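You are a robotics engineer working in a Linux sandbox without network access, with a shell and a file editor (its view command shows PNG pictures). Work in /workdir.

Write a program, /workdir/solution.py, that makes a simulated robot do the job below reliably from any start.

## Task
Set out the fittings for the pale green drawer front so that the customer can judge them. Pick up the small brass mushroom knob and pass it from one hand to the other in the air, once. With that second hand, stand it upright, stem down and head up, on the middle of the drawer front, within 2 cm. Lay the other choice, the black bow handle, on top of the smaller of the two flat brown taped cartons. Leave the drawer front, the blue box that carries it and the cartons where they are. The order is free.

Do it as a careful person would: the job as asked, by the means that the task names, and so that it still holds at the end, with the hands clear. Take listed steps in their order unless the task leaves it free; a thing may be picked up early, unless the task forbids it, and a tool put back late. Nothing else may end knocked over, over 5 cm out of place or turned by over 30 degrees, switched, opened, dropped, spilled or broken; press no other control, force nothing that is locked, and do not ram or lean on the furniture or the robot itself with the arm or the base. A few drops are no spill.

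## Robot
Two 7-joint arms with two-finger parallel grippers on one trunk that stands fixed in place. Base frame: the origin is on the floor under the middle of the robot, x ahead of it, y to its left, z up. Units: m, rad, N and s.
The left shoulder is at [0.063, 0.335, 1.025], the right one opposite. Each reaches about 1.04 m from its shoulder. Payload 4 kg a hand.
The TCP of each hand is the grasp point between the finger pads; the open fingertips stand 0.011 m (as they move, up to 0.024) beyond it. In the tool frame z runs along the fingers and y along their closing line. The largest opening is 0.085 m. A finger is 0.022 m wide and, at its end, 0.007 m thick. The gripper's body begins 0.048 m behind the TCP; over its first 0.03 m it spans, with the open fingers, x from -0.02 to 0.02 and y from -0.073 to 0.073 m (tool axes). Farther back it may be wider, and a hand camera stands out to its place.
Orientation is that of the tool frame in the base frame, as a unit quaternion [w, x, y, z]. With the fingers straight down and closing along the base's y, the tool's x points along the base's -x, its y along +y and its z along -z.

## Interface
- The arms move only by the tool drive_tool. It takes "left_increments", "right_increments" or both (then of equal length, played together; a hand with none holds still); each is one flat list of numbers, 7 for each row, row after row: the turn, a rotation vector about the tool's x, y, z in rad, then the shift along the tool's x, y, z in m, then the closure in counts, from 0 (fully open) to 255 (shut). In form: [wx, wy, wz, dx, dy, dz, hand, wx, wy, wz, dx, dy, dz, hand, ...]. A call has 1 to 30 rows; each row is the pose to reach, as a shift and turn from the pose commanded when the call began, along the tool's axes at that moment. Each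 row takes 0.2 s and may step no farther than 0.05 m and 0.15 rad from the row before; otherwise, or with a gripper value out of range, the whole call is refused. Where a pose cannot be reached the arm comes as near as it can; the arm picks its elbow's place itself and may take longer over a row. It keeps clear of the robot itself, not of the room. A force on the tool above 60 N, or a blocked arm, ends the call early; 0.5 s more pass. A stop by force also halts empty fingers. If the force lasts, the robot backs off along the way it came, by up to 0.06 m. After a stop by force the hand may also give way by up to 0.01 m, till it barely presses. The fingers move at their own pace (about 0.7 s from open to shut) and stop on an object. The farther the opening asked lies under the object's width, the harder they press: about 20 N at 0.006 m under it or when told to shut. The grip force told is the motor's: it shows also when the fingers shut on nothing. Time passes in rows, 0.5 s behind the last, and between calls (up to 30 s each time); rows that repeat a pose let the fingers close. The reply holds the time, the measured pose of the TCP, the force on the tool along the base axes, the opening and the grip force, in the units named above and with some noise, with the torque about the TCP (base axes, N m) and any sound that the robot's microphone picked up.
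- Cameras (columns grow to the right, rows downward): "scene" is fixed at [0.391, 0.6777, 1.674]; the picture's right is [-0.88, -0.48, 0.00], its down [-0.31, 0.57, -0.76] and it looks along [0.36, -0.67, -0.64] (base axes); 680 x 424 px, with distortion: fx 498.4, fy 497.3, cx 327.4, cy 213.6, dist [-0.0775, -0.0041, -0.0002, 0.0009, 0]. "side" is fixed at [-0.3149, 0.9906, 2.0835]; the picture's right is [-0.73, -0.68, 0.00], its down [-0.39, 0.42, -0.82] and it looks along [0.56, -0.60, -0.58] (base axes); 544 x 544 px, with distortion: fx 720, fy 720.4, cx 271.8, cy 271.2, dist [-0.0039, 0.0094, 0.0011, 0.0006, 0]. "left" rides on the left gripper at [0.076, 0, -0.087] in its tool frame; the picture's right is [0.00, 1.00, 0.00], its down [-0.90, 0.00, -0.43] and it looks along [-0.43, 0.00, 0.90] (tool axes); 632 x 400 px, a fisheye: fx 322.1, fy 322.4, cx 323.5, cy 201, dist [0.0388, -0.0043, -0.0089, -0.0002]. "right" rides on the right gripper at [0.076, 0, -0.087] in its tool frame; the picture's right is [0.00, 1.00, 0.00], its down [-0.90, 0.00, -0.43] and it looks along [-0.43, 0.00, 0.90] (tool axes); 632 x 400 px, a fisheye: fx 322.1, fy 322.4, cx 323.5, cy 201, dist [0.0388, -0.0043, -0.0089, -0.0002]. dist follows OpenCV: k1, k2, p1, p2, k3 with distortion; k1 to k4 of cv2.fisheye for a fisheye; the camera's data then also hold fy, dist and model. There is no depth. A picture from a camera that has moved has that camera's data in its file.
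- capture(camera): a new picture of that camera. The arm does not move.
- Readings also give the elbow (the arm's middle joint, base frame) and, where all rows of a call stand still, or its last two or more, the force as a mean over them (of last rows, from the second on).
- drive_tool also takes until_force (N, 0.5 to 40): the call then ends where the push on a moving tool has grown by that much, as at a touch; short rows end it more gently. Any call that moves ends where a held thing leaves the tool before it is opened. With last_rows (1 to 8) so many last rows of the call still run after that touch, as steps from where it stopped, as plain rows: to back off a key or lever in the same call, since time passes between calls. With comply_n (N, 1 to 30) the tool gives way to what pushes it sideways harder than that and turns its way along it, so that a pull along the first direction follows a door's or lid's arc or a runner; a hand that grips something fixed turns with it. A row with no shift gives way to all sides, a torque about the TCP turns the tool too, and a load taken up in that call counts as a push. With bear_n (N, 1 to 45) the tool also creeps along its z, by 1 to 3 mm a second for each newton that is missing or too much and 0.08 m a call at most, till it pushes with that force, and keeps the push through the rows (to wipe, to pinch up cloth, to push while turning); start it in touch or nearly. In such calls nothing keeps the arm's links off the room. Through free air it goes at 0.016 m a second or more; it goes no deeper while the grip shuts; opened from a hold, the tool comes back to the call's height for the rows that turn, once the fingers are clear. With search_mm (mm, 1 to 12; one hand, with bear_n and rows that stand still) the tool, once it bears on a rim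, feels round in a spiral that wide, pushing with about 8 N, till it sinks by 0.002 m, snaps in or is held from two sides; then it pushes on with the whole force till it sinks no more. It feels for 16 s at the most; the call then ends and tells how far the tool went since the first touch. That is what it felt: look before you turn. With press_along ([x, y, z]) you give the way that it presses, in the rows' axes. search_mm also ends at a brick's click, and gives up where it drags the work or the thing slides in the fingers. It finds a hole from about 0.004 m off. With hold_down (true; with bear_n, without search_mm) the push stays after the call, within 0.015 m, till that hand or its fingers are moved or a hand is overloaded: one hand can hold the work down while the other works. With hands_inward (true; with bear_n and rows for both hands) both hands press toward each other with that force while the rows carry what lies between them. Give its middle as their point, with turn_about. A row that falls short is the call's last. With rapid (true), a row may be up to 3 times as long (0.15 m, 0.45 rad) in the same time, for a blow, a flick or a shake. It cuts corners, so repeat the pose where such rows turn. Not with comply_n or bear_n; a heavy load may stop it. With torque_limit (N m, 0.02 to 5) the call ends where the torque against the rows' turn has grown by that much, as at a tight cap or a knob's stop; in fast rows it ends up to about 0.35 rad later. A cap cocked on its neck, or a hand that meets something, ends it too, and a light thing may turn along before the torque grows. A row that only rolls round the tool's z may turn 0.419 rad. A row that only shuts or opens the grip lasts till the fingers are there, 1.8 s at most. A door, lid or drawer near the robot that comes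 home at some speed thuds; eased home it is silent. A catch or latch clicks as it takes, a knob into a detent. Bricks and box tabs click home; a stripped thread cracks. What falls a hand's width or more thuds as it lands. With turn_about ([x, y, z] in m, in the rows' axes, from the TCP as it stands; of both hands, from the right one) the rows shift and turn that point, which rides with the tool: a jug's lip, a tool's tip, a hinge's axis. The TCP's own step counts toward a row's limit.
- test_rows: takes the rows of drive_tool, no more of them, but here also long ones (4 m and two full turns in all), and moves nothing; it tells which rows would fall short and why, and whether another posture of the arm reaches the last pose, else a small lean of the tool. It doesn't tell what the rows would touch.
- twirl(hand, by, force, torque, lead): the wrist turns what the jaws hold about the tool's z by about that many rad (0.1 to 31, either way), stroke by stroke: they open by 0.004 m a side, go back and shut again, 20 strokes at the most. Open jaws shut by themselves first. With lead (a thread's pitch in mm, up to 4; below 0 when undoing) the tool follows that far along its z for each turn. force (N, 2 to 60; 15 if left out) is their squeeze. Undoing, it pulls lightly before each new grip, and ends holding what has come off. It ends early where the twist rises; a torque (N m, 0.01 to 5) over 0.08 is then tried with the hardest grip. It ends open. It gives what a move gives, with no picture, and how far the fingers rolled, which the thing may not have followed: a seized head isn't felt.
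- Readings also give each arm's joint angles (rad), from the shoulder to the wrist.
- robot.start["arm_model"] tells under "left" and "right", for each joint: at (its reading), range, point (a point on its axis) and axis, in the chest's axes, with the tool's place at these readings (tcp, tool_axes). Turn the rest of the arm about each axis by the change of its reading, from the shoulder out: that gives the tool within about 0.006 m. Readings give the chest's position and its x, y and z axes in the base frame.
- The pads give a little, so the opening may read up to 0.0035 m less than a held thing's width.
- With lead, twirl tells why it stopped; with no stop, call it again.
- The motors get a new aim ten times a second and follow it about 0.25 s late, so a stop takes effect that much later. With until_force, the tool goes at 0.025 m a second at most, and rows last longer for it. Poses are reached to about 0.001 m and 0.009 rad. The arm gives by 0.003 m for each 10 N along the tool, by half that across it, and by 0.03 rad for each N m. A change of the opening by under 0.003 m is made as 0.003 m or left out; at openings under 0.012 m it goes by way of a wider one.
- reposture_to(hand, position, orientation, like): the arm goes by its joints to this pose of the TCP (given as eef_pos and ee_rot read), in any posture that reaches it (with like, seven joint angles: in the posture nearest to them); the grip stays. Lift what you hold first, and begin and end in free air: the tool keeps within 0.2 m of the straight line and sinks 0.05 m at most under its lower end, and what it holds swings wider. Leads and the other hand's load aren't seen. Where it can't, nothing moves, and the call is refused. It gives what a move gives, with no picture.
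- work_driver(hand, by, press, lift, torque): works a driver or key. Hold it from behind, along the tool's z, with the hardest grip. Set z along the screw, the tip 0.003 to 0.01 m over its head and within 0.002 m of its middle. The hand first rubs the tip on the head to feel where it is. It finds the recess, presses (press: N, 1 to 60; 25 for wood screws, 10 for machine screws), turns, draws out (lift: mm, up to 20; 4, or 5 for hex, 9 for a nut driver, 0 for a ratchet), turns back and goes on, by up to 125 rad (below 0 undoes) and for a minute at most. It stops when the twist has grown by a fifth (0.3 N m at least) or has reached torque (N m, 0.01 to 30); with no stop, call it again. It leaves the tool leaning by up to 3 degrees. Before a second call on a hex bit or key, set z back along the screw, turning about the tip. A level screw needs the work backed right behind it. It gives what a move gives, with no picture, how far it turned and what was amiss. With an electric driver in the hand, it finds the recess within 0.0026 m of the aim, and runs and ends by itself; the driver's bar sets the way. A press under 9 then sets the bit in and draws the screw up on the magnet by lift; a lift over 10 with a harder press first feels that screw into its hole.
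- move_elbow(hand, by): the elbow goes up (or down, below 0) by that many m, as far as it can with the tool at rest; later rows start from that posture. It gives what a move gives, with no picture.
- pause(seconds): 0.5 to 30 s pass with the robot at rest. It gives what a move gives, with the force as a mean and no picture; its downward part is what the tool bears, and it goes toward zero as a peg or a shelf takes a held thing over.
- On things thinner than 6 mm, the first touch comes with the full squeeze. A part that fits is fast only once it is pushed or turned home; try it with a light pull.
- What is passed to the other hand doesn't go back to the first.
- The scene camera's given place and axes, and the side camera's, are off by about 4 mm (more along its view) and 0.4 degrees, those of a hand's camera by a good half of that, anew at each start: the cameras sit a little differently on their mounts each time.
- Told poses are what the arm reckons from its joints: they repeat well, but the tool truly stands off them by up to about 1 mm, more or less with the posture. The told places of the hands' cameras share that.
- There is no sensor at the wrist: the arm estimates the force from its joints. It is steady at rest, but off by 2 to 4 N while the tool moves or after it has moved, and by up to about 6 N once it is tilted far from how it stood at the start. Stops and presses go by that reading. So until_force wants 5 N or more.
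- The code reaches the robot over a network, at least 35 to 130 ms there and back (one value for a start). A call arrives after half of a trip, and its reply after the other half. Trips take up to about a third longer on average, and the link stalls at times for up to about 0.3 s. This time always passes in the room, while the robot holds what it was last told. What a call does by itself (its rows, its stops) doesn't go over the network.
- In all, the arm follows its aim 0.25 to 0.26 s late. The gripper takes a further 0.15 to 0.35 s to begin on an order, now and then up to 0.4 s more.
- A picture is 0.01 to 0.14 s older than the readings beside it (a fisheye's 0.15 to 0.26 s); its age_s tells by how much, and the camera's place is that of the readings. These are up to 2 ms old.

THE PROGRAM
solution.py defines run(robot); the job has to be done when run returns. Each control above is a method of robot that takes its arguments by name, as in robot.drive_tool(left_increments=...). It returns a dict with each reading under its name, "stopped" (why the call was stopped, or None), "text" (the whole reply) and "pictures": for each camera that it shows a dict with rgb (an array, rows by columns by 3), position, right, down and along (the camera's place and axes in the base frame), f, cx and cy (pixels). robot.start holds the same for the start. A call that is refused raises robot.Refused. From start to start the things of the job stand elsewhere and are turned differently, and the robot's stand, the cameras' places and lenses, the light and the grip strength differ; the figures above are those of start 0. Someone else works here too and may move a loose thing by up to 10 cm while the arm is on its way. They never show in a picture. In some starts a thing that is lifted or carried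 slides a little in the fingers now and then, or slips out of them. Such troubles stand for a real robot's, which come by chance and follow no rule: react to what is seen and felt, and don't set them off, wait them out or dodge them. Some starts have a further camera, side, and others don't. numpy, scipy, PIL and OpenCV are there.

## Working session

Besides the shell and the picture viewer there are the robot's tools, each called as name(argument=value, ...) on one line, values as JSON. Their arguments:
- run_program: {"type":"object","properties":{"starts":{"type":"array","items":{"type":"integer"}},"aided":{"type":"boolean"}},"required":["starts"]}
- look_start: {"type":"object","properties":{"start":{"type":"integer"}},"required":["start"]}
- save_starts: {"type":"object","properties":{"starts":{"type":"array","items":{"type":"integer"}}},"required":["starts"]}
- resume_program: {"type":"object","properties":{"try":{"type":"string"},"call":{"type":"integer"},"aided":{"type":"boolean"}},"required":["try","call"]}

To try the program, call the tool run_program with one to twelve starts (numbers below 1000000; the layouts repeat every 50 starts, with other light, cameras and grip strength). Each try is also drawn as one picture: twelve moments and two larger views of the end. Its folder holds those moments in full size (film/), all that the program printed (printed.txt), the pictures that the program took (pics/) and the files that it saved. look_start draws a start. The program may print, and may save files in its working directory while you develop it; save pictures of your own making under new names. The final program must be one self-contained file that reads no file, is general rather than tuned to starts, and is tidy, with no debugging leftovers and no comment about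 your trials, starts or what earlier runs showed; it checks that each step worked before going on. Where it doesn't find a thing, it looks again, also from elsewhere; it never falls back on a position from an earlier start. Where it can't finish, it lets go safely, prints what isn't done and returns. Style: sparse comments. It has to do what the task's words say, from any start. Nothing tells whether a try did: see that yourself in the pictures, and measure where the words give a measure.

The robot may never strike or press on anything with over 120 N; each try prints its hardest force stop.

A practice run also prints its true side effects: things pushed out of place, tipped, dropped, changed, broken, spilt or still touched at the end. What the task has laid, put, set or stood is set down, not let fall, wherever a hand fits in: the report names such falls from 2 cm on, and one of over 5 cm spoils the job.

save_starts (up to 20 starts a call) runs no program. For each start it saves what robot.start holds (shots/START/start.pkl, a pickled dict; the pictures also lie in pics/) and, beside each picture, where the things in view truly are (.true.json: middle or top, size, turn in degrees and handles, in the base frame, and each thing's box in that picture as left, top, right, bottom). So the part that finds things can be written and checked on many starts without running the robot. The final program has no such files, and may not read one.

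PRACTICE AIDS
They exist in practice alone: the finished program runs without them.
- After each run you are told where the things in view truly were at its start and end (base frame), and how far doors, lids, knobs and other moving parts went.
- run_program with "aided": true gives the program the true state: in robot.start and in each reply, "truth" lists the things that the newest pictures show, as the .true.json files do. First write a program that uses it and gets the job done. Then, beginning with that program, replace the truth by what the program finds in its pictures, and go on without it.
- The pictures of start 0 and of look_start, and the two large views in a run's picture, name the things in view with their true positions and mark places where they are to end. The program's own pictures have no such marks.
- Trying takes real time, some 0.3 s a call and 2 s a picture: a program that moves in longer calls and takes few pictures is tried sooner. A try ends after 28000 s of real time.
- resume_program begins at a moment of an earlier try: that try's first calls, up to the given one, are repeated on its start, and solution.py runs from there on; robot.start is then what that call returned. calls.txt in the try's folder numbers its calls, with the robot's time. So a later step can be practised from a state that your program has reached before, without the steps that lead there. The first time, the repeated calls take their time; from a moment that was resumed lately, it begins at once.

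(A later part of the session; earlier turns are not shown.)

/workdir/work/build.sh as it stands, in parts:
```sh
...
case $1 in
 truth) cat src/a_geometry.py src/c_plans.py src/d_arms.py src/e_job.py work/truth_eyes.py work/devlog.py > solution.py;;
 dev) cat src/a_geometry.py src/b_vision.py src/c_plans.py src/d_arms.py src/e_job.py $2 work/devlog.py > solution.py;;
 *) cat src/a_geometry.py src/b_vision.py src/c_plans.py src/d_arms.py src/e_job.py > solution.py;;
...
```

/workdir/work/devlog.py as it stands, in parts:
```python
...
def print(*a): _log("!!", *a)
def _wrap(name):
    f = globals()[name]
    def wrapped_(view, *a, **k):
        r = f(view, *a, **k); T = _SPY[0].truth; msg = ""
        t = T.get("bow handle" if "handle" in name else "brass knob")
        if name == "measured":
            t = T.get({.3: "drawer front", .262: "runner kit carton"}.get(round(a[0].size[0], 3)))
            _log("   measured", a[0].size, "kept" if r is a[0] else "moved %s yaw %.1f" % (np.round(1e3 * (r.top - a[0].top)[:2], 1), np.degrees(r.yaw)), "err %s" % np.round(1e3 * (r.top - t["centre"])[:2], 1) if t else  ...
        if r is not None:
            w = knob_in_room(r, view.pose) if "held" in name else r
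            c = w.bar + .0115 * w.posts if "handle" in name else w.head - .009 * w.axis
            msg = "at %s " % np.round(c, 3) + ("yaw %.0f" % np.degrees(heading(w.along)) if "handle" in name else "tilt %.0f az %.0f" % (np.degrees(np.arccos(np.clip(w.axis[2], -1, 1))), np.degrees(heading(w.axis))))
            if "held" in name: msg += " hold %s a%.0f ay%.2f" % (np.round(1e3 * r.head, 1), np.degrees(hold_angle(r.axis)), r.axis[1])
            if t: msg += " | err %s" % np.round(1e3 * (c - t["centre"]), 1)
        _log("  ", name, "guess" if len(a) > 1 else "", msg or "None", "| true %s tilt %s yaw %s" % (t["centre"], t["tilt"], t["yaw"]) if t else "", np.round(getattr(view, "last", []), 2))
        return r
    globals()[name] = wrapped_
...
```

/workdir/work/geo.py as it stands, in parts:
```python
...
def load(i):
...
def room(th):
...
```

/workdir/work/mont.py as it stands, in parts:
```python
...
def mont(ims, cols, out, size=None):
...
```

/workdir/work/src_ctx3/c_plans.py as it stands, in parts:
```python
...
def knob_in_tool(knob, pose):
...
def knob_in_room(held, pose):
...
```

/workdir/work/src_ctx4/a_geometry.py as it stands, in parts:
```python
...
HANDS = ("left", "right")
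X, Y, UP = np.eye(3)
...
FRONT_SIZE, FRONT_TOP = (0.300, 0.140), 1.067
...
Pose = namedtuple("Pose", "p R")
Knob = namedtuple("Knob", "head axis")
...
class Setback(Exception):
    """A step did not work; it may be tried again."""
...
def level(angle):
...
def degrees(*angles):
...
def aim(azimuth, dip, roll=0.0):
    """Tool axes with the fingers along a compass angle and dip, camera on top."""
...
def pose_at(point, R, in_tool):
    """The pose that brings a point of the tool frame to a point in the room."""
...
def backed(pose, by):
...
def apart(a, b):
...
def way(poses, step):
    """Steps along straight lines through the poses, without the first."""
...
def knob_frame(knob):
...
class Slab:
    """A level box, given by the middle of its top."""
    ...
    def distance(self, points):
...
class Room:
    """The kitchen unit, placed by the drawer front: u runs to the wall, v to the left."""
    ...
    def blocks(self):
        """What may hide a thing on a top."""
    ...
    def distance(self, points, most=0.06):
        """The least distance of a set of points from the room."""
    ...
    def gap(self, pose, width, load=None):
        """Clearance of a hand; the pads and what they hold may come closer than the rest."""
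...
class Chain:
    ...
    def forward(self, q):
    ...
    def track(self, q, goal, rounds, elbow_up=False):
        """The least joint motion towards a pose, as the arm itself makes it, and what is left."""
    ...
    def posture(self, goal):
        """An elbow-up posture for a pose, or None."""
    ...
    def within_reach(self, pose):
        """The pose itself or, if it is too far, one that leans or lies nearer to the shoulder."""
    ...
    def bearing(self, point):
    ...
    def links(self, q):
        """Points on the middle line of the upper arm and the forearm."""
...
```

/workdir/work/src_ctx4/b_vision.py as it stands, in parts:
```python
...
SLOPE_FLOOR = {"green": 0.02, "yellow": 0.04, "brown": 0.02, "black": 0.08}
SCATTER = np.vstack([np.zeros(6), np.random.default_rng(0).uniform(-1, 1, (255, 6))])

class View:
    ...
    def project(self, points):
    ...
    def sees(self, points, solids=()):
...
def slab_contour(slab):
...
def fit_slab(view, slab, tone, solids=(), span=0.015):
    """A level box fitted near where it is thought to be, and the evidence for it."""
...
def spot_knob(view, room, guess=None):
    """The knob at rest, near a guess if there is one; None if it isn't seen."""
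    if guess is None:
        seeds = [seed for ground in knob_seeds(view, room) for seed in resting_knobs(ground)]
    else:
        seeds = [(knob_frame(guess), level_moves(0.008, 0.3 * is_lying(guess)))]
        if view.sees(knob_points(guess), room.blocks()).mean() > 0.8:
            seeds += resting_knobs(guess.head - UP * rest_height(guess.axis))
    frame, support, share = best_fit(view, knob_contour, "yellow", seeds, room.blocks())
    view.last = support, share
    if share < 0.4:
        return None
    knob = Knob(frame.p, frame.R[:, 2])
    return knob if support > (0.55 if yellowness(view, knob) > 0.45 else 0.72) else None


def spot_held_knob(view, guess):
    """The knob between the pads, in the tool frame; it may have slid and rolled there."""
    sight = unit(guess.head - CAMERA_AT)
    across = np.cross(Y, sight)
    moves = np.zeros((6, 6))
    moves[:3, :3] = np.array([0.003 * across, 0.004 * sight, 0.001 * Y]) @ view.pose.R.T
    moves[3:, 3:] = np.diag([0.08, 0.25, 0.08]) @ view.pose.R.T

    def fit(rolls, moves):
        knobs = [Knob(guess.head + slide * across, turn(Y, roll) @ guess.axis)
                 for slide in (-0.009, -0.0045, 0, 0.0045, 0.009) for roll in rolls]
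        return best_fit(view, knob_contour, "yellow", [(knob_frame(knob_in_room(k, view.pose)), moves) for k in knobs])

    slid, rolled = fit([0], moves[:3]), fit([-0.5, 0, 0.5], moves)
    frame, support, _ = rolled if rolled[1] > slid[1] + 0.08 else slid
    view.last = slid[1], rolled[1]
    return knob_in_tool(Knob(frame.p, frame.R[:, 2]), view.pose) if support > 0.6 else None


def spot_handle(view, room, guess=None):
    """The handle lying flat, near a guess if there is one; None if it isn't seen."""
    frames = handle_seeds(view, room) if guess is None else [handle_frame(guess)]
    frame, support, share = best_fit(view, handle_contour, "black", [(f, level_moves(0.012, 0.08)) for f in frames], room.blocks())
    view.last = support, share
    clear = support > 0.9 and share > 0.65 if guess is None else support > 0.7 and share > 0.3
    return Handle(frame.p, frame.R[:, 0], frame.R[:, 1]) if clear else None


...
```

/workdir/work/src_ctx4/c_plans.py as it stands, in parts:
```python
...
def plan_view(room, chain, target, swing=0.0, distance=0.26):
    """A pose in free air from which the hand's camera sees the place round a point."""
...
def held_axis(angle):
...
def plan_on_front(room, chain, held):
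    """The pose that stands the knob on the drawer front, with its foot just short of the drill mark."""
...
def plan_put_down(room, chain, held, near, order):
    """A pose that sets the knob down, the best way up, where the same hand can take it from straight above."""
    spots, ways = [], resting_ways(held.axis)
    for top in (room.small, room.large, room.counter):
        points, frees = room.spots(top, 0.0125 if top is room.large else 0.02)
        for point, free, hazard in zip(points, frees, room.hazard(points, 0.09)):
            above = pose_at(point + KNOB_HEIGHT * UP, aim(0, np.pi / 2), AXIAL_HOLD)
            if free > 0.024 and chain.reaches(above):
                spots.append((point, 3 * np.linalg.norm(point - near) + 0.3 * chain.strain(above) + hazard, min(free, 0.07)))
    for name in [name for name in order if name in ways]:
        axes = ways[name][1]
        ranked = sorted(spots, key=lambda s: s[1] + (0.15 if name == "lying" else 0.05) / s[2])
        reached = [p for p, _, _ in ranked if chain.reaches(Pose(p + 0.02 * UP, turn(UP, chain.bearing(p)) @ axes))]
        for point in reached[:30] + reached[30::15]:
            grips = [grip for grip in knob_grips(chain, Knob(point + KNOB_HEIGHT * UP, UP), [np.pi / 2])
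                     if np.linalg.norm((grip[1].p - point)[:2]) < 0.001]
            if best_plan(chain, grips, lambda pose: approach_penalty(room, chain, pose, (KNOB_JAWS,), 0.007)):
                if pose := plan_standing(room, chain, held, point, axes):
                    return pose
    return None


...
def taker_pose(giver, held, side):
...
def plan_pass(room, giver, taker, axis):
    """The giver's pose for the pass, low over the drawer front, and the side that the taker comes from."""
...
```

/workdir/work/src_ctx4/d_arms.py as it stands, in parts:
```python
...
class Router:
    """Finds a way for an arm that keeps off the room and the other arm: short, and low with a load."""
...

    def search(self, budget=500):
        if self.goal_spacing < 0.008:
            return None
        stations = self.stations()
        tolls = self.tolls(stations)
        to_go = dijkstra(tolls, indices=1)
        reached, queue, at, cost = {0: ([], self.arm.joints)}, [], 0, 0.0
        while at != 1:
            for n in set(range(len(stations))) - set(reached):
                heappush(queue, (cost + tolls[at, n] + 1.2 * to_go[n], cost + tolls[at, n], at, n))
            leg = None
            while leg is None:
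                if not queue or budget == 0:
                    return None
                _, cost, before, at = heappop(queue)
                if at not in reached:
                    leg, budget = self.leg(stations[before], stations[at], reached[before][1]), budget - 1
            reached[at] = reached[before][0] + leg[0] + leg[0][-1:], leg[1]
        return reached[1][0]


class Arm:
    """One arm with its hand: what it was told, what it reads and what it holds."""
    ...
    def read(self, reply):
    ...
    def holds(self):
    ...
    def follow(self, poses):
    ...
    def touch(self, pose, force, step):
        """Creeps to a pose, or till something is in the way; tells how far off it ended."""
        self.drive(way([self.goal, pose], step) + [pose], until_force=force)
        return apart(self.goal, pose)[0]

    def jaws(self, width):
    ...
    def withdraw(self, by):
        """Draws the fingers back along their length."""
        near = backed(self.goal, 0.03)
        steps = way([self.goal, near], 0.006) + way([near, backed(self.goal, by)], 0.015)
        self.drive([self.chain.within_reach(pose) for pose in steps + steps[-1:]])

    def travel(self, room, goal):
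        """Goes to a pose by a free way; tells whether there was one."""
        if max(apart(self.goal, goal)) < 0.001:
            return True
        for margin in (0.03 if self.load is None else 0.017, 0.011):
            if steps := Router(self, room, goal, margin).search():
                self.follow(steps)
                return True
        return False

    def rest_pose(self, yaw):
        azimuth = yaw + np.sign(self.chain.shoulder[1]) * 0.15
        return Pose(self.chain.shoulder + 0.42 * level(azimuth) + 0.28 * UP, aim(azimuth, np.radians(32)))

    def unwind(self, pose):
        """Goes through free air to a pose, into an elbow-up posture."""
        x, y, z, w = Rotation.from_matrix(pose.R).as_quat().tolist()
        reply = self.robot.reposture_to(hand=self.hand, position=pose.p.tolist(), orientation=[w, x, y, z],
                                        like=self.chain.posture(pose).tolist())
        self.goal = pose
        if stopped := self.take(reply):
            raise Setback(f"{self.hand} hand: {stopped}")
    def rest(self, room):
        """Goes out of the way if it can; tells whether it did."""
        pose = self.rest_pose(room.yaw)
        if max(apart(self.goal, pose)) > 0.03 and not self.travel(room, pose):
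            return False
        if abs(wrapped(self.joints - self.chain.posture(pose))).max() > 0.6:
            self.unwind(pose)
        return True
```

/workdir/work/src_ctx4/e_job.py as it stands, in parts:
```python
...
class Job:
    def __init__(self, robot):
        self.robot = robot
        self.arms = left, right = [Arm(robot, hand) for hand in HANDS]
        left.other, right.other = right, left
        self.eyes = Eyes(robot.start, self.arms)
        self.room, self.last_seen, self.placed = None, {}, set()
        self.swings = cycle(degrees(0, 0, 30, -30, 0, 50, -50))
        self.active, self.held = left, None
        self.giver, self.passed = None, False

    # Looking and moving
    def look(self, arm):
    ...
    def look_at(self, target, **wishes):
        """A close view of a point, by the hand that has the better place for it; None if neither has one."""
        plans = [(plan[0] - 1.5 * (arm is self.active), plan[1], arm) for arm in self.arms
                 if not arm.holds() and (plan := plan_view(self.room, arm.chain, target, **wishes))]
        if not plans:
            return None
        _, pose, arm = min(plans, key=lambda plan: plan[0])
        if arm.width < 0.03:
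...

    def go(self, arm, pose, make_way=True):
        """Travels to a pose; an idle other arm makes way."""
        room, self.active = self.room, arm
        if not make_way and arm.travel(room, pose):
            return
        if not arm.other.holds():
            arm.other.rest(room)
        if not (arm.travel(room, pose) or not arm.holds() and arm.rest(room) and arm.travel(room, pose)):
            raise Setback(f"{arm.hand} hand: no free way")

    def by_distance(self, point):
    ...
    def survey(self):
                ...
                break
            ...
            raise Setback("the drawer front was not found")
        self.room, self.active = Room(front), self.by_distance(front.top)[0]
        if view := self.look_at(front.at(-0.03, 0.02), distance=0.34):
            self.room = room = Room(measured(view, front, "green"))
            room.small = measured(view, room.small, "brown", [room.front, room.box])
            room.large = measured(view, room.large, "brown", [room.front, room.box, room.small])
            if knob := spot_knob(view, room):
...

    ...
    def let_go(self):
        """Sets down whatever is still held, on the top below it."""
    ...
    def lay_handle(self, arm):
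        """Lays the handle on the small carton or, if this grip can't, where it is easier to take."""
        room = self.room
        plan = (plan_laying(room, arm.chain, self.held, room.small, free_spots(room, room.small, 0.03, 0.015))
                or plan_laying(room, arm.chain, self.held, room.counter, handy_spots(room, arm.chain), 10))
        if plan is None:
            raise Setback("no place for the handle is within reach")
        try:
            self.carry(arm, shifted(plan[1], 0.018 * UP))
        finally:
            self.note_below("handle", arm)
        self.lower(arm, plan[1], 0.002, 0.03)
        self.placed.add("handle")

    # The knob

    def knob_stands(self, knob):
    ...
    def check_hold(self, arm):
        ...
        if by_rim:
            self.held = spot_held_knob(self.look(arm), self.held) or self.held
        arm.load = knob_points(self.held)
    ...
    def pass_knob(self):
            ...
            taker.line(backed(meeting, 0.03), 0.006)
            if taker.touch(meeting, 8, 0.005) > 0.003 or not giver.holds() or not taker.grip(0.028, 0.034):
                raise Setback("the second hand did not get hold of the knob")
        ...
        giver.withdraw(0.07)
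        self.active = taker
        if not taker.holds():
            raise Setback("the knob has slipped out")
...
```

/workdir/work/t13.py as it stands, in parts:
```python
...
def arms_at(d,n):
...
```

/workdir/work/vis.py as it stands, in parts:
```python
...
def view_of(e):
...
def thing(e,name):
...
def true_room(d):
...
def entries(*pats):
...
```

```bash
cd /workdir/work; cat > t15.py <<'E'
from t13 import *
def why(d,n,hand,goal):
    arms,e=arms_at(d,n); room=true_room(d); a=arms[hand]
    goal=goal(room,a)
    print('now',a.joints,'ideal',a.chain.posture(a.pose),'elbow',a.chain.forward(a.joints)[1][3],a.chain.forward(a.chain.posture(a.pose))[1][3])
    j=a.joints
    for p in way([a.pose,goal],.035)[::2]:
        p=a.chain.within_reach(p); j,err=a.chain.track(j,p,12); print(j,'%.4f'%err,'%.3f %.3f'%(room.distance(a.chain.links(j),.1),room.gap(p,.044)))
why('/workdir/runs/013_start5',104,'right',lambda room,a:plan_view(room,a.chain,np.array([.905,-.125,.981]))[1])
why('/workdir/runs/013_start14',53,'left',lambda room,a:pose_at(np.array([.57,-.099,.973]),aim(a.chain.bearing(np.array([.57,-.099,.973])),np.pi/2),np.zeros(3)))
E
python3 t15.py; grep -v "^  \|capture" ../runs/013_start5/dev.txt | awk '$3=="R"' | cut -c1-140 | sed 's/ w[0-9].*//' | tail -32
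```

```text
now [-2.213 -0.801 -1.798  0.979  1.908 -1.121 -2.56 ] ideal [ 0.461  0.55  -0.002  1.004 -0.008  0.767  0.017] elbow [ 0.233 -0.077  1.313] [ 0.26  -0.237  1.383]
[-2.212 -0.798 -1.796  1.063  1.894 -1.079 -2.509] 0.0000 0.100 0.060
[-2.236 -0.799 -1.804  1.203  1.855 -1.006 -2.411] 0.0001 0.100 0.060
[-2.286 -0.81  -1.825  1.309  1.799 -0.943 -2.319] 0.0000 0.100 0.060
now [ 1.634  0.454  0.73   1.855 -2.615 -0.478  1.874] ideal [ 1.248  0.392  0.186  1.84   0.916  0.632 -1.593] elbow [0.055 0.142 1.401] [0.116 0.178 1.413]
[ 1.416  0.435  0.539  1.766 -2.733 -0.543  2.12 ] 0.0001 0.100 0.060
[ 1.072  0.488  0.268  1.538 -2.964 -0.744  2.566] 0.0001 0.100 0.060
[ 0.811  0.623  0.03   1.233 -3.024 -1.035  2.826] 0.0011 0.100 0.060
[ 0.683  0.839 -0.113  0.809 -3.024 -1.409  3.018] 0.0003 0.100 0.060
37 t78 R touch<pick 2 [0.783, -0.578, 0.896] q [-0.2, 1.0, -0.2, 1.1, 1.1, 0.9, -1.6]
38 t79 R jaws<grip<pick 1 [0.783, -0.578, 0.896] q [-0.2, 1.0, -0.2, 1.1, 1.1, 0.9, -1.6]
39 t80 R grip<pick 2 [0.783, -0.578, 0.896] q [-0.2, 1.0, -0.2, 1.1, 1.1, 0.9, -1.6]
40 t82 R line<carry<lay_handle 5 [0.783, -0.578, 0.914] q [-0.2, 1.0, -0.2, 1.1, 1.1, 0.9, -1.6]
41 t88 R go<carry<lay_handle 26 [0.898, -0.126, 1.019] q [-0.0, 1.0, -0.8, 0.8, 1.0, 0.8, -0.4]
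42 t90 R touch<lower<lay_handle 9 [0.898, -0.126, 1.008] q [-0.0, 1.0, -0.8, 0.8, 1.0, 0.8, -0.4]
44 t92 R touch<lower<lay_handle 5 [0.898, -0.126, 1.007] q [-0.0, 1.0, -0.8, 0.8, 1.0, 0.7, -0.4]
45 t94 R jaws<lower<lay_handle 1 [0.898, -0.126, 1.006] q [-0.0, 1.0, -0.8, 0.8, 1.0, 0.7, -0.5]
46 t96 R withdraw<lower<lay_handle 9 [0.851, -0.138, 1.049] q [-0.1, 0.9, -0.8, 1.0, 1.0, 0.7, -0.5]
47 t98 R jaws<look_at<search_views<search 1 [0.85, -0.138, 1.049] q [-0.1, 0.9, -0.8, 1.0, 1.0, 0.7, -0.5]
48 t99 R go<look_at<search_views 4 [0.774, -0.158, 1.085] q [-0.2, 0.7, -0.9, 1.3, 1.0, 0.6, -0.7]
50 t104 R go<look_at<search_views 11 [0.73, 0.076, 1.128] q [-0.1, 1.1, -1.4, 0.8, 0.7, 1.0, 0.5]
53 t111 R rest<go<pick 18 [0.478, -0.398, 1.305] q [-2.1, 0.5, -2.6, 1.8, 0.9, 0.9, -0.7]
54 t118 R unwind<rest<go<pick<pick_knob 0 [0.477, -0.399, 1.305] q [-0.2, -0.4, 0.0, 1.8, -0.0, 0.7, 0.1]
81 t157 R jaws<pass_knob 1 [0.477, -0.399, 1.305] q [-0.2, -0.4, 0.0, 1.8, -0.0, 0.7, 0.1]
82 t162 R pass_knob 17 [0.762, 0.032, 1.153] q [-2.1, -0.8, -2.0, 1.5, 0.9, -0.6, -0.4]
86 t171 R line<pass_knob 6 [0.806, 0.055, 1.139] q [-2.2, -0.9, -2.1, 1.3, 1.0, -0.6, -0.5]
88 t173 R line<pass_knob 3 [0.814, 0.059, 1.139] q [-2.2, -0.9, -2.1, 1.3, 1.0, -0.5, -0.6]
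89 t175 R touch<pass_knob 7 [0.839, 0.073, 1.131] q [-2.3, -0.9, -2.2, 1.2, 1.1, -0.5, -0.6]
90 t176 R jaws<grip<pass_knob 1 [0.839, 0.073, 1.131] q [-2.3, -0.9, -2.2, 1.2, 1.1, -0.5, -0.6]
91 t178 R grip<pass_knob 2 [0.839, 0.073, 1.131] q [-2.3, -0.9, -2.2, 1.2, 1.1, -0.5, -0.6]
95 t185 R go<carry<set_down 10 [0.855, 0.065, 1.104] q [-2.7, -1.0, -2.5, 0.9, 1.2, -1.0, -1.5]
97 t188 R touch<lower<set_down 10 [0.855, 0.065, 1.086] q [-2.7, -1.0, -2.5, 0.9, 1.1, -1.0, -1.4]
99 t191 R jaws<lower<set_down 1 [0.855, 0.065, 1.086] q [-2.7, -1.0, -2.5, 0.9, 1.1, -1.0, -1.4]
100 t193 R withdraw<lower<set_down 9 [0.816, 0.01, 1.103] q [-2.7, -0.9, -2.4, 1.2, 1.1, -1.2, -1.3]
103 t203 R go<look_at<search_views 7 [0.74, 0.012, 1.177] q [-2.2, -0.8, -1.8, 1.0, 1.9, -1.1, -2.6]
105 t224 R rest<go<look_at 16 [0.477, -0.399, 1.304] q [-1.4, -0.5, -0.5, 1.8, 2.2, -1.1, -2.3]
106 t232 R unwind<rest<go<look_at<search_views<search 0 [0.477, -0.398, 1.305] q [-0.2, -0.4, 0.0, 1.8, -0.0, 0.7, 0.0]
107 t236 R go<look_at<search_views 14 [0.833, -0.247, 1.066] q [-0.1, 1.0, 0.4, 0.6, -1.2, 1.4, 1.4]
109 t241 R go<look_at<search_views 12 [0.719, 0.084, 1.175] q [1.2, 0.9, 1.4, 0.8, -0.6, 1.1, -0.5]
111 t246 R rest<clear_hands 17 [0.478, -0.399, 1.304] q [2.4, 0.4, 3.0, 1.8, -0.5, 0.8, 0.5]
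112 t255 R unwind<rest<clear_hands 0 [0.478, -0.398, 1.305] q [-0.1, -0.4, 0.0, 1.8, -0.0, 0.7, 0.0]
```

```bash
cd /workdir/work; cat > t16.py <<'E'
from t13 import *
def mk(n):
    s,th=load(n); rb=types.SimpleNamespace(start=s); arms={h:Arm(rb,h) for h in HANDS}
    for h,a in arms.items(): a.other=arms['left' if h=='right' else 'right']
    D=th['drawer front']; room=Room(Slab((*D['centre'][:2],FRONT_TOP),np.radians(D['yaw']),FRONT_SIZE,.018))
    return arms,room,th
def sim(a,j,poses):
    for p in way(poses,.03):
        j,err=a.chain.track(j,a.chain.within_reach(p),8)
    return j,err
if __name__=='__main__':
  for n in (5,12,14,24,29):
    arms,room,th=mk(n); g,t=(arms['left'],arms['right']) if n!=29 else (arms['right'],arms['left'])
    pose,side=plan_pass(room,g.chain,t.chain,-UP); held=Knob(AXIAL_HOLD,-UP); meet=taker_pose(pose,held,side)
    place=plan_on_front(room,t.chain,Knob(PASS_HOLD,held_axis(PASS_DIP)))
    print(n,room.front.top,'ideal',t.chain.posture(meet),t.chain.posture(place))
    for out,up,dip in ((.42,.28,32),(.5,.16,65),(.46,.12,80),(.56,.2,50)):
        az=room.yaw+np.sign(t.chain.shoulder[1])*.15
        rest=Pose(t.chain.shoulder+out*level(az)+up*UP,aim(az,np.radians(dip))); j0=t.chain.posture(rest)
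        j1,e1=sim(t,j0,[rest,backed(meet,.09),meet]); j2,e2=sim(t,j1,[meet,place])
        print('  %.2f'%j0[1],np.round(j1,1),np.round(j2,1),'%.3f %.3f'%(e1,e2),'gap %.2f %.2f'%(room.gap(rest,.085),room.distance(t.chain.links(j0),.2)))
E
python3 t16.py
```

```text
5 [0.87  0.08  1.067] ideal [ 0.533  0.75   0.117  1.21   0.358 -0.134  0.622] [ 0.015  1.032 -0.593  0.93  -1.039  0.451  1.679]
  -0.36 [-2.3 -0.9 -2.3  1.2  1.1 -0.4 -0.5] [-2.8 -1.  -2.7  0.9  1.3 -0.9 -1.4] 0.000 0.000 gap 0.06 0.20
  0.14 [ 0.4  0.8 -0.2  1.2  2.5  0.2 -1.4] [-0.   1.1 -0.8  0.9  2.4 -0.4 -1.6] 0.000 0.000 gap 0.06 0.20
  0.23 [ 0.9  0.9  0.9  1.2  1.  -0.4 -0.5] [ 0.4  1.   0.5  1.   1.2 -0.9 -1.4] 0.000 0.000 gap 0.06 0.20
  0.12 [ 0.9  0.9  1.   1.2  1.  -0.5 -0.6] [ 0.5  1.   0.6  1.   1.2 -0.9 -1.4] 0.000 0.000 gap 0.06 0.20
12 [0.77  0.28  1.067] ideal [ 0.748  0.826  0.058  1.056  0.35  -0.052  0.484] [ 0.324  1.021 -0.706  1.02   0.286 -0.041  0.325]
  -0.36 [-2.3 -0.9 -2.7  1.   1.2 -0.2 -0.6] [-2.5 -0.9 -3.   1.   1.2 -0.4 -1.2] 0.000 0.000 gap 0.06 0.20
  0.14 [ 0.7  0.8 -0.1  1.1  2.4  0.1 -1.4] [ 0.3  1.1 -0.8  1.   2.3  0.1 -1.6] 0.000 0.000 gap 0.06 0.20
  0.23 [ 0.7  0.8 -0.1  1.1  2.3  0.1 -1.4] [ 0.3  1.1 -0.8  1.   2.3  0.1 -1.6] 0.000 0.000 gap 0.06 0.18
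  0.12 [ 0.7  0.8 -0.1  1.1  2.5  0.1 -1.5] [ 0.3  1.  -0.8  1.   2.4  0.1 -1.7] 0.000 0.000 gap 0.06 0.20
14 [0.82  0.18  1.067] ideal [ 0.646  0.77   0.094  1.17   0.313 -0.112  0.502] [ 0.056  1.101 -0.977  1.029 -0.139  0.092  1.01 ]
  -0.36 [-2.3 -0.8 -2.5  1.2  1.1 -0.3 -0.6] [-2.7 -0.9 -2.9  1.   1.3 -0.7 -1.3] 0.000 0.000 gap 0.06 0.20
  0.14 [ 0.5  0.8 -0.2  1.2  2.5  0.1 -1.5] [ 0.1  1.1 -0.9  1.   2.4 -0.1 -1.7] 0.000 0.000 gap 0.06 0.20
  0.23 [ 1.   0.9  0.8  1.2  1.1 -0.4 -0.7] [ 0.6  0.9  0.5  1.1  1.2 -0.7 -1.3] 0.000 0.000 gap 0.06 0.18
  0.12 [ 0.5  0.8 -0.2  1.2  2.6  0.1 -1.6] [ 0.1  1.1 -0.9  1.   2.5 -0.1 -1.7] 0.000 0.000 gap 0.06 0.20
24 [0.82  0.03  1.067] ideal [ 0.536  0.603  0.139  1.496  0.161 -0.268  0.647] [-0.3    1.097 -1.155  1.26  -0.276  0.139  1.288]
  -0.38 [-2.3 -0.7 -2.4  1.5  0.8 -0.5 -0.3] [-2.8 -0.8 -2.8  1.3  1.2 -0.9 -1.2] 0.000 0.000 gap 0.06 0.20
  0.12 [ 0.3  0.6 -0.3  1.5  2.7  0.3 -1.7] [-0.3  1.1 -1.2  1.3  2.9 -0.1 -1.9] 0.000 0.000 gap 0.06 0.20
  0.21 [ 0.2  0.6 -0.3  1.5  2.7  0.3 -1.7] [-0.3  1.1 -1.2  1.3  2.9 -0.1 -1.9] 0.000 0.000 gap 0.06 0.19
  0.10 [ 0.3  0.6 -0.3  1.5  2.7  0.3 -1.7] [-0.3  1.1 -1.2  1.3  2.9 -0.1 -1.9] 0.000 0.000 gap 0.06 0.20
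29 [ 0.672 -0.488  1.067] ideal [ 0.913  0.948 -0.058  0.808  0.312  0.081  0.604] [ 0.924  1.222 -0.004  0.243 -0.015  0.473  0.02 ]
  -0.37 [ 1.   0.9  0.3  0.8  2.  -0.1 -1.4] [ 1.   1.2  0.9  0.3  2.1 -0.5 -2.9] 0.000 0.000 gap 0.06 0.20
  0.14 [ 0.9  1.  -0.2  0.8  0.9  0.1  0.1] [ 0.9  1.2 -0.5  0.2  0.5  0.5 -0.1] 0.000 0.000 gap 0.06 0.20
  0.22 [ 0.9  1.  -0.2  0.8  0.9  0.1  0.1] [ 0.9  1.2 -0.5  0.2  0.5  0.5 -0.1] 0.000 0.000 gap 0.06 0.20
  0.12 [ 0.9  1.  -0.2  0.8  0.8  0.1  0.2] [ 0.9  1.2 -0.4  0.2  0.5  0.5 -0.1] 0.000 0.000 gap 0.06 0.20
```

```bash
cd /workdir/work; cat > t17.py <<'E'
from vis import *
rng=np.random.default_rng(1)
for e in entries('013','014'):
    if 'look_at<survey' not in e['who']: continue
    v=view_of(e); room=true_room(e['run']); t=thing(e,'runner kit carton'); print(e['run'][-10:],t['centre'],t['size'],t['yaw'],room.small.top)
    for tone in ('brown','yellow'):
      for k in range(3):
        s=Slab(room.small.top+rng.uniform(-.008,.008,3)*(1,1,0),room.small.yaw,room.small.size,room.small.height)
        f,sup,sh,L=fit_slab(v,s,tone,[room.front,room.box]); print('  ',tone,np.round(1e3*(f.top-t['centre'])[:2],1),'%.1f sup %.2f share %.2f'%(np.degrees(f.yaw),sup,sh))
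    ct=slab_contour(room.small)(Pose(room.small.top,room.small.R),v.eye)
    im=cv2.imread(e['png'])
    for p,s in zip(v.project(ct.points),v.sees(ct.points,[room.front,room.box])):
        if s: cv2.circle(im,tuple(np.rint(p).astype(int).tolist()),1,(255,255,0),-1)
    globals().setdefault('ims',[]).append(im)
mont(ims[:2],2,'/workdir/work/m1.png',None)
E
python3 t17.py
```

```text
13_start14 [0.858, 0.197, 0.947] [0.58, 0.262, 0.055] -90.0 [0.858 0.197 0.975]
   brown [-0.8  3.7] 0.6 sup 0.54 share 0.70
   brown [-1.   1.8] 0.7 sup 0.55 share 0.70
   brown [-1.   2.1] 0.6 sup 0.55 share 0.70
   yellow [-0.8  0.9] 0.7 sup 0.44 share 0.70
   yellow [-0.9  0.8] 0.7 sup 0.44 share 0.70
   yellow [-0.9  0.8] 0.7 sup 0.44 share 0.70
13_start21 [0.808, 0.097, 0.947] [0.58, 0.262, 0.055] -90.0 [0.808 0.097 0.975]
   brown [-1.6  2.7] 0.8 sup 0.54 share 0.66
   brown [-1.6  2.6] 0.7 sup 0.54 share 0.66
   brown [-1.5  2.6] 0.8 sup 0.54 share 0.66
   yellow [-1.4  3.4] 0.7 sup 0.46 share 0.66
   yellow [-1.4  3.4] 0.7 sup 0.46 share 0.66
   yellow [-1.5  3.4] 0.7 sup 0.46 share 0.66
013_start5 [0.908, 0.097, 0.947] [0.58, 0.262, 0.055] -90.0 [0.908 0.097 0.975]
   brown [ 3.6 -0.3] 0.7 sup 0.55 share 0.66
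   brown [ 3.7 -0.4] 0.6 sup 0.55 share 0.66
   brown [ 3.5 -0.5] 0.7 sup 0.55 share 0.66
   yellow [ 3.6 -1.3] 0.8 sup 0.49 share 0.66
   yellow [ 3.6 -1.3] 0.8 sup 0.49 share 0.66
   yellow [ 3.6 -1.3] 0.8 sup 0.49 share 0.66
```

View /workdir/work/m1.png

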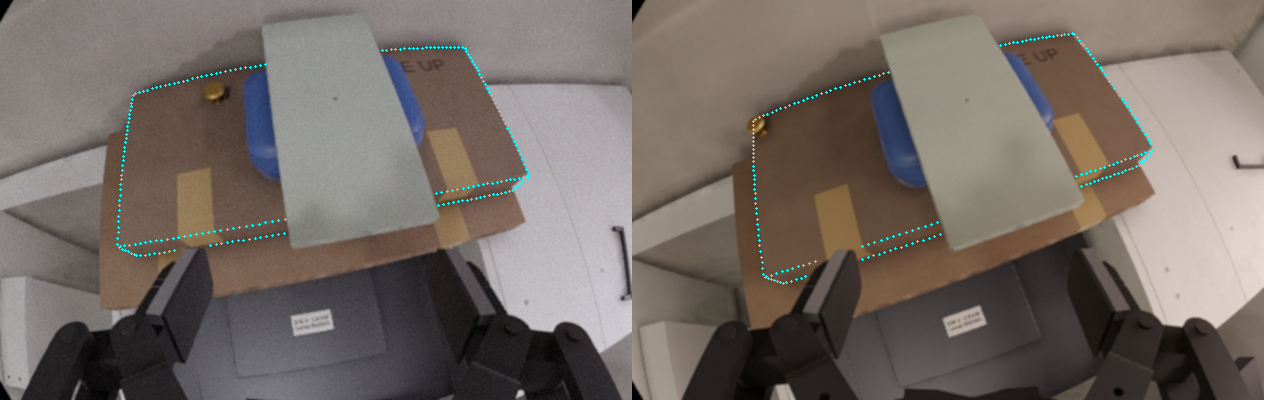

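```bash
cd /workdir; python3 - <<'E'
import re
def sub(path, old, new, n=1):
    s=open(path).read(); assert s.count(old)>=1,(path,old); assert n==0 or s.count(old)==n,(path,old,s.count(old)); open(path,'w').write(s.replace(old,new))
V,P,A,J='src/b_vision.py','src/c_plans.py','src/d_arms.py','src/e_job.py'
# vision
sub(V,"    view.last = support, share\n","",2)
sub(V,"    view.last = slid[1], rolled[1]\n","")
sub(V,'''def spot_held_knob(view, guess):''','''def spot_held_knob(view, room, guess):''')
sub(V,'''        return best_fit(view, knob_contour, "yellow", [(knob_frame(knob_in_room(k, view.pose)), moves) for k in knobs])
''','''        seeds = [(knob_frame(knob_in_room(knob, view.pose)), moves) for knob in knobs]
        return best_fit(view, knob_contour, "yellow", seeds, room.blocks())
''')
sub(V,'''    frame, support, _ = rolled if rolled[1] > slid[1] + 0.08 else slid
    return knob_in_tool(Knob(frame.p, frame.R[:, 2]), view.pose) if support > 0.6 else None
''','''    frame, support, share = rolled if rolled[1] > slid[1] + 0.08 else slid
    if support < 0.6 or share < 0.3:
        return None
    head, axis = knob_in_tool(Knob(frame.p, frame.R[:, 2]), view.pose)
    # Depth shows only in the size of the outline, so a small change of it is not believed.
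    depth = (head - guess.head) @ sight
    return Knob(head - sight * (depth if abs(depth - OUTLINE_DEPTH) < 0.002 else OUTLINE_DEPTH), axis)
''')
sub(V,'''SCATTER = ''','''OUTLINE_DEPTH = 0.002
SCATTER = ''')
sub(V,'''    clear = support > 0.9 and share > 0.65 if guess is None else support > 0.7 and share > 0.3
''','''    if guess is None:
        clear = support > 0.9 and share > 0.65 or support > 1.15 and share > 0.45
    else:
        clear = support > 0.7 and share > 0.3
''')
# plans
sub(P,"3 * np.linalg.norm(point - near)","6 * np.linalg.norm(point - near)")
# arms
sub(A,"def search(self, budget=500):","def search(self, budget=300):")
sub(A,'''        return apart(self.goal, pose)[0]
''','''        return apart(self.pose, pose)[0]
''')
sub(A,'''        near = backed(self.goal, 0.03)
        steps = way([self.goal, near], 0.006) + way([near, backed(self.goal, by)], 0.015)
''','''        near = backed(self.pose, 0.03)
        steps = way([self.pose, near], 0.006) + way([near, backed(self.pose, by)], 0.015)
''')
sub(A,'''    def travel(self, room, goal):
        """Goes to a pose by a free way; tells whether there was one."""
        if max(apart(self.goal, goal)) < 0.001:
            return True
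        for margin in (0.03 if self.load is None else 0.017, 0.011):
            if steps := Router(self, room, goal, margin).search():
                self.follow(steps)
                return True
        return False

    def rest_pose(self, yaw):
        azimuth = yaw + np.sign(self.chain.shoulder[1]) * 0.15
        return Pose(self.chain.shoulder + 0.42 * level(azimuth) + 0.28 * UP, aim(azimuth, np.radians(32)))
''','''    def travel(self, room, goal):
        """Goes to a pose by a free way; tells whether there was one."""
        if max(apart(self.goal, goal)) < 0.001:
            return True
        # From rest it reaches straight out first: a turn with the upper arm upright winds up the shoulder.
        if self.is_resting(room):
            self.route(room, self.rest_pose(room.yaw, 0.56, 0.2, 50), 0.03)
        return self.route(room, goal, 0.03 if self.load is None else 0.017) or self.route(room, goal, 0.011)

    def route(self, room, goal, margin):
        if steps := Router(self, room, goal, margin).search():
            self.follow(steps)
        return bool(steps)

    def rest_pose(self, yaw, out=0.42, up=0.28, dip=32):
        azimuth = yaw + np.sign(self.chain.shoulder[1]) * 0.15
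        return Pose(self.chain.shoulder + out * level(azimuth) + up * UP, aim(azimuth, np.radians(dip)))

    def is_resting(self, room):
        return max(apart(self.goal, self.rest_pose(room.yaw))) < 0.03
''')
sub(A,'''        if max(apart(self.goal, pose)) > 0.03 and not self.travel(room, pose):
''','''        if not (self.is_resting(room) or self.travel(room, pose)):
''')
# job
sub(J,'''        self.active, self.held = left, None
        self.giver, self.passed = None, False
''','''        self.held, self.giver, self.passed = None, None, False
''')
sub(J,'''        plans = [(plan[0] - 1.5 * (arm is self.active), plan[1], arm) for arm in self.arms
                 if not arm.holds() and (plan := plan_view(self.room, arm.chain, target, **wishes))]
''','''        plans = [(plan[0] + 4 * np.linalg.norm(target - arm.chain.shoulder) + 2 * np.linalg.norm(target - arm.pose.p), plan[1], arm)
                 for arm in self.arms if not arm.holds() and (plan := plan_view(self.room, arm.chain, target, **wishes))]
''')
sub(J,'''        room, self.active = self.room, arm
        if not make_way and arm.travel(room, pose):
            return
        if not arm.other.holds():
            arm.other.rest(room)
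        if not (arm.travel(room, pose) or not arm.holds() and arm.rest(room) and arm.travel(room, pose)):
            raise Setback(f"{arm.hand} hand: no free way")
''','''        room = self.room
        if not make_way and arm.travel(room, pose):
            return
        if not arm.other.holds():
            arm.other.rest(room)
        if arm.travel(room, pose):
            return
        if arm.holds():
            self.let_go()
            arm.rest(room)
        elif arm.rest(room) and arm.travel(room, pose):
            return
        raise Setback(f"{arm.hand} hand: no free way")
''')
sub(J,"        self.room, self.active = Room(front), self.by_distance(front.top)[0]\n","        self.room = Room(front)\n")
sub(J,'''"brown", [room.front, room.box])''','''"brown", [room.front, room.box], 0.4)''')
sub(J,'''"brown", [room.front, room.box, room.small])''','''"brown", [room.front, room.box, room.small], 0.4)''')
sub(J,"spot_held_knob(self.look(arm), self.held)","spot_held_knob(self.look(arm), self.room, self.held)")
sub(J,"        self.active = taker\n","")
sub(J,"meeting, 8, 0.005) > 0.003","meeting, 8, 0.005) > 0.004")
sub('work/devlog.py','''        r = f(view, *a, **k); T''','''        r = f(view, *a, **k); view.last = _LAST[-1:]; T''')
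sub('work/devlog.py','''def _wrap(name):''','''_LAST = []
_best_fit = best_fit
def best_fit(*a):
    r = _best_fit(*a); _LAST[:] = [r[1:]]; return r
def _wrap(name):''')
E
grep -n "active" src/*.py; work/build.sh dev
```

```text
1703 solution.py
```

run_program(starts=[24,29,0,1,2,12], aided=true)

```text
start 24: the program ran to its end; ended at 240 s after 104 calls; force stops 0; side effects: none; picture: runs/015_start24/film.png
truly, at the start (base frame, m): brass knob middle [0.97, 0.113, 0.988], turned -69.0 degrees; drawer front middle [0.82, 0.03, 1.058], turned 0.0 degrees; bow handle middle [0.658, -0.624, 0.876], turned 99.0 degrees; runner kit carton middle [0.858, 0.047, 0.947], turned -90.0 degrees
truly, at the end (base frame, m): brass knob middle [0.804, 0.02, 1.08], turned -119.0 degrees; drawer front middle [0.813, 0.021, 1.058], turned -2.0 degrees; bow handle middle [0.863, -0.155, 0.981], turned -167.0 degrees; runner kit carton middle [0.858, 0.047, 0.947], turned -90.0 degrees
truly, parts that move: lunch box lid turns from 0 (shut) to 105 (open) degrees: -0 at the start, -0 to -0 on the way, -0 at the end; oven mode dial turns from 0 (shut) to 120 (open) degrees: 0 at the start, 0 to 0 on the way, 0 at the end
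['Setback: the fingers met something on the way to the knob', 'Done.']

start 29: the program ran to its end; ended at 1624 s after 1116 calls; force stops 0; side effects: front knob tipped; drawer front was pushed out of place; front knob was dropped, not set down; brass knob was let fall 12 cm into its place; picture: runs/015_start29/film.png
truly, at the start (base frame, m): brass knob middle [0.963, -0.394, 0.988], turned -95.0 degrees; drawer front middle [0.672, -0.488, 1.058], turned -45.0 degrees; bow handle middle [0.014, -0.87, 0.876], turned -21.0 degrees; runner kit carton middle [0.711, -0.503, 0.947], turned -134.0 degrees; lunch box lid middle [0.684, -0.5, 1.042], turned to -0.0 degrees (shut 0.0, open 105.0); lunch box middle [0.686, -0.502, 0.996], turned -135.0 degrees
truly, at the end (base frame, m): brass knob middle [0.561, -0.42, 0.932], turned -67.0 degrees; drawer front middle [0.48, -0.307, 0.769], turned -45.0 degrees; bow handle middle [0.57, -0.653, 0.981], turned -33.0 degrees; runner kit carton middle [0.717, -0.509, 0.947], turned -135.0 degrees
truly, parts that move: lunch box lid turns from 0 (shut) to 105 (open) degrees: -0 at the start, -0 to -0 on the way, -0 at the end; oven temperature dial turns from 0 (shut) to 270 (open) degrees: 0 at the start, 0 to 0 on the way, 0 at the end; oven mode dial turns from 0 (shut) to 120 (open) degrees: 0 at the start, 0 to 0 on the way, 0 at the end
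['Setback: no place for the knob is within reach', 'Setback: no place for the knob is within reach', 'Setback: no place for the knob is within reach', 'Setback: no place for the knob is within reach', 'Setback: no place for the knob is within reach', 'Setback: no place for the knob is within reach', 'Setback: no place for the knob is within reach', 'Setback: no place for the knob is within reach', 'Setback: no place for the knob is within reach', 'Setback: no place for the knob is within reach', 'Setback: no place for the knob is within reach', 'Not done: the knob was not passed and stood on the drawer']

start 0: the program ran to its end; ended at 231 s after 116 calls; force stops 0; side effects: none; picture: runs/015_start0/film.png
truly, at the start (base frame, m): brass knob middle [0.975, 0.231, 0.988], turned -159.0 degrees; drawer front middle [0.87, 0.08, 1.058], turned 0.0 degrees; bow handle middle [0.521, -0.641, 0.876], turned 137.0 degrees; runner kit carton middle [0.908, 0.097, 0.947], turned -90.0 degrees
truly, at the end (base frame, m): brass knob middle [0.864, 0.077, 1.08], turned 171.0 degrees; drawer front middle [0.87, 0.08, 1.058], turned 0.0 degrees; bow handle middle [0.909, -0.106, 0.981], turned -163.0 degrees; runner kit carton middle [0.908, 0.097, 0.947], turned -90.0 degrees
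truly, parts that move: lunch box lid turns from 0 (shut) to 105 (open) degrees: -0 at the start, -0 to -0 on the way, -0 at the end; oven temperature dial turns from 0 (shut) to 270 (open) degrees: 0 at the start, 0 to 0 on the way, 0 at the end; oven mode dial turns from 0 (shut) to 120 (open) degrees: 0 at the start, 0 to 0 on the way, 0 at the end; hood filter flap turns from 0 (shut) to 70 (open) degrees: 0 at the start, 0 to 0 on the way, 0 at the end
['Setback: right hand: stopped in row 24 (right hand): the ', 'Done.']

start 1: the program ran to its end; ended at 251 s after 150 calls; force stops 0; side effects: none; picture: runs/015_start1/film.png
truly, at the start (base frame, m): brass knob middle [0.808, 0.469, 0.988], turned -35.0 degrees; drawer front middle [0.77, 0.28, 1.058], turned 0.0 degrees; bow handle middle [0.749, -0.508, 0.876], turned -175.0 degrees; runner kit carton middle [0.808, 0.297, 0.947], turned -90.0 degrees
truly, at the end (base frame, m): brass knob middle [0.763, 0.276, 1.08], turned -67.0 degrees; drawer front middle [0.769, 0.28, 1.058], turned 0.0 degrees; bow handle middle [0.811, 0.096, 0.981], turned -169.0 degrees; runner kit carton middle [0.808, 0.297, 0.947], turned -90.0 degrees; lunch box lid middle [0.787, 0.28, 1.042], turned to -0.0 degrees (shut 0.0, open 105.0)
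truly, parts that move: lunch box lid turns from 0 (shut) to 105 (open) degrees: -0 at the start, -0 to -0 on the way, -0 at the end; oven temperature dial turns from 0 (shut) to 270 (open) degrees: 0 at the start, 0 to 0 on the way, 0 at the end; hood filter flap turns from 0 (shut) to 70 (open) degrees: 0 at the start, 0 to 0 on the way, 0 at the end
['Setback: the grip on the handle failed', 'Setback: right hand: stopped in row 5 (right hand): the h', 'Setback: right hand: stopped in row 5 (right hand): the h', 'Setback: right hand: stopped in row 28 (right hand): the ', 'Done.']

start 2: the program ran to its end; ended at 351 s after 168 calls; force stops 0; side effects: none; picture: runs/015_start2/film.png
truly, at the start (base frame, m): brass knob middle [0.884, 0.346, 0.988], turned -161.0 degrees; drawer front middle [0.82, 0.13, 1.058], turned 0.0 degrees; bow handle middle [0.497, -0.231, 0.876], turned -50.0 degrees; runner kit carton middle [0.858, 0.147, 0.947], turned -90.0 degrees
truly, at the end (base frame, m): brass knob middle [0.812, 0.128, 1.08], turned -69.0 degrees; drawer front middle [0.82, 0.13, 1.058], turned 0.0 degrees; bow handle middle [0.853, -0.055, 0.981], turned 9.0 degrees; runner kit carton middle [0.858, 0.147, 0.947], turned -89.0 degrees
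truly, parts that move: lunch box lid turns from 0 (shut) to 105 (open) degrees: -0 at the start, -0 to -0 on the way, -0 at the end; oven temperature dial turns from 0 (shut) to 270 (open) degrees: 0 at the start, 0 to 0 on the way, 0 at the end
['Setback: right hand: stopped in row 6 (right hand): the h', 'Setback: left hand: stopped in row 5 (left hand): the hel', 'Setback: left hand: stopped in row 11 (left hand): the he', 'Done.']

start 12: the program ran to its end; ended at 252 s after 128 calls; force stops 0; side effects: none; picture: runs/015_start12/film.png
truly, at the start (base frame, m): brass knob middle [0.875, 0.509, 0.988], turned -160.0 degrees; drawer front middle [0.77, 0.28, 1.058], turned 0.0 degrees; bow handle middle [0.817, -0.353, 0.876], turned 95.0 degrees; runner kit carton middle [0.808, 0.297, 0.947], turned -90.0 degrees
truly, at the end (base frame, m): brass knob middle [0.765, 0.276, 1.08], turned -37.0 degrees; drawer front middle [0.769, 0.28, 1.058], turned 0.0 degrees; bow handle middle [0.813, 0.098, 0.981], turned -169.0 degrees; runner kit carton middle [0.808, 0.297, 0.947], turned -90.0 degrees; lunch box lid middle [0.787, 0.28, 1.042], turned to -0.0 degrees (shut 0.0, open 105.0)
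truly, parts that move: lunch box lid turns from 0 (shut) to 105 (open) degrees: -0 at the start, -0 to -0 on the way, -0 at the end; oven mode dial turns from 0 (shut) to 120 (open) degrees: 0 at the start, 0 to 0 on the way, 0 at the end; hood filter flap turns from 0 (shut) to 70 (open) degrees: 0 at the start, 0 to 0 on the way, 0 at the end
['Setback: left hand: stopped in row 4 (left hand): the hel', 'Setback: left hand: stopped in row 5 (left hand): the hel', 'Done.']
```

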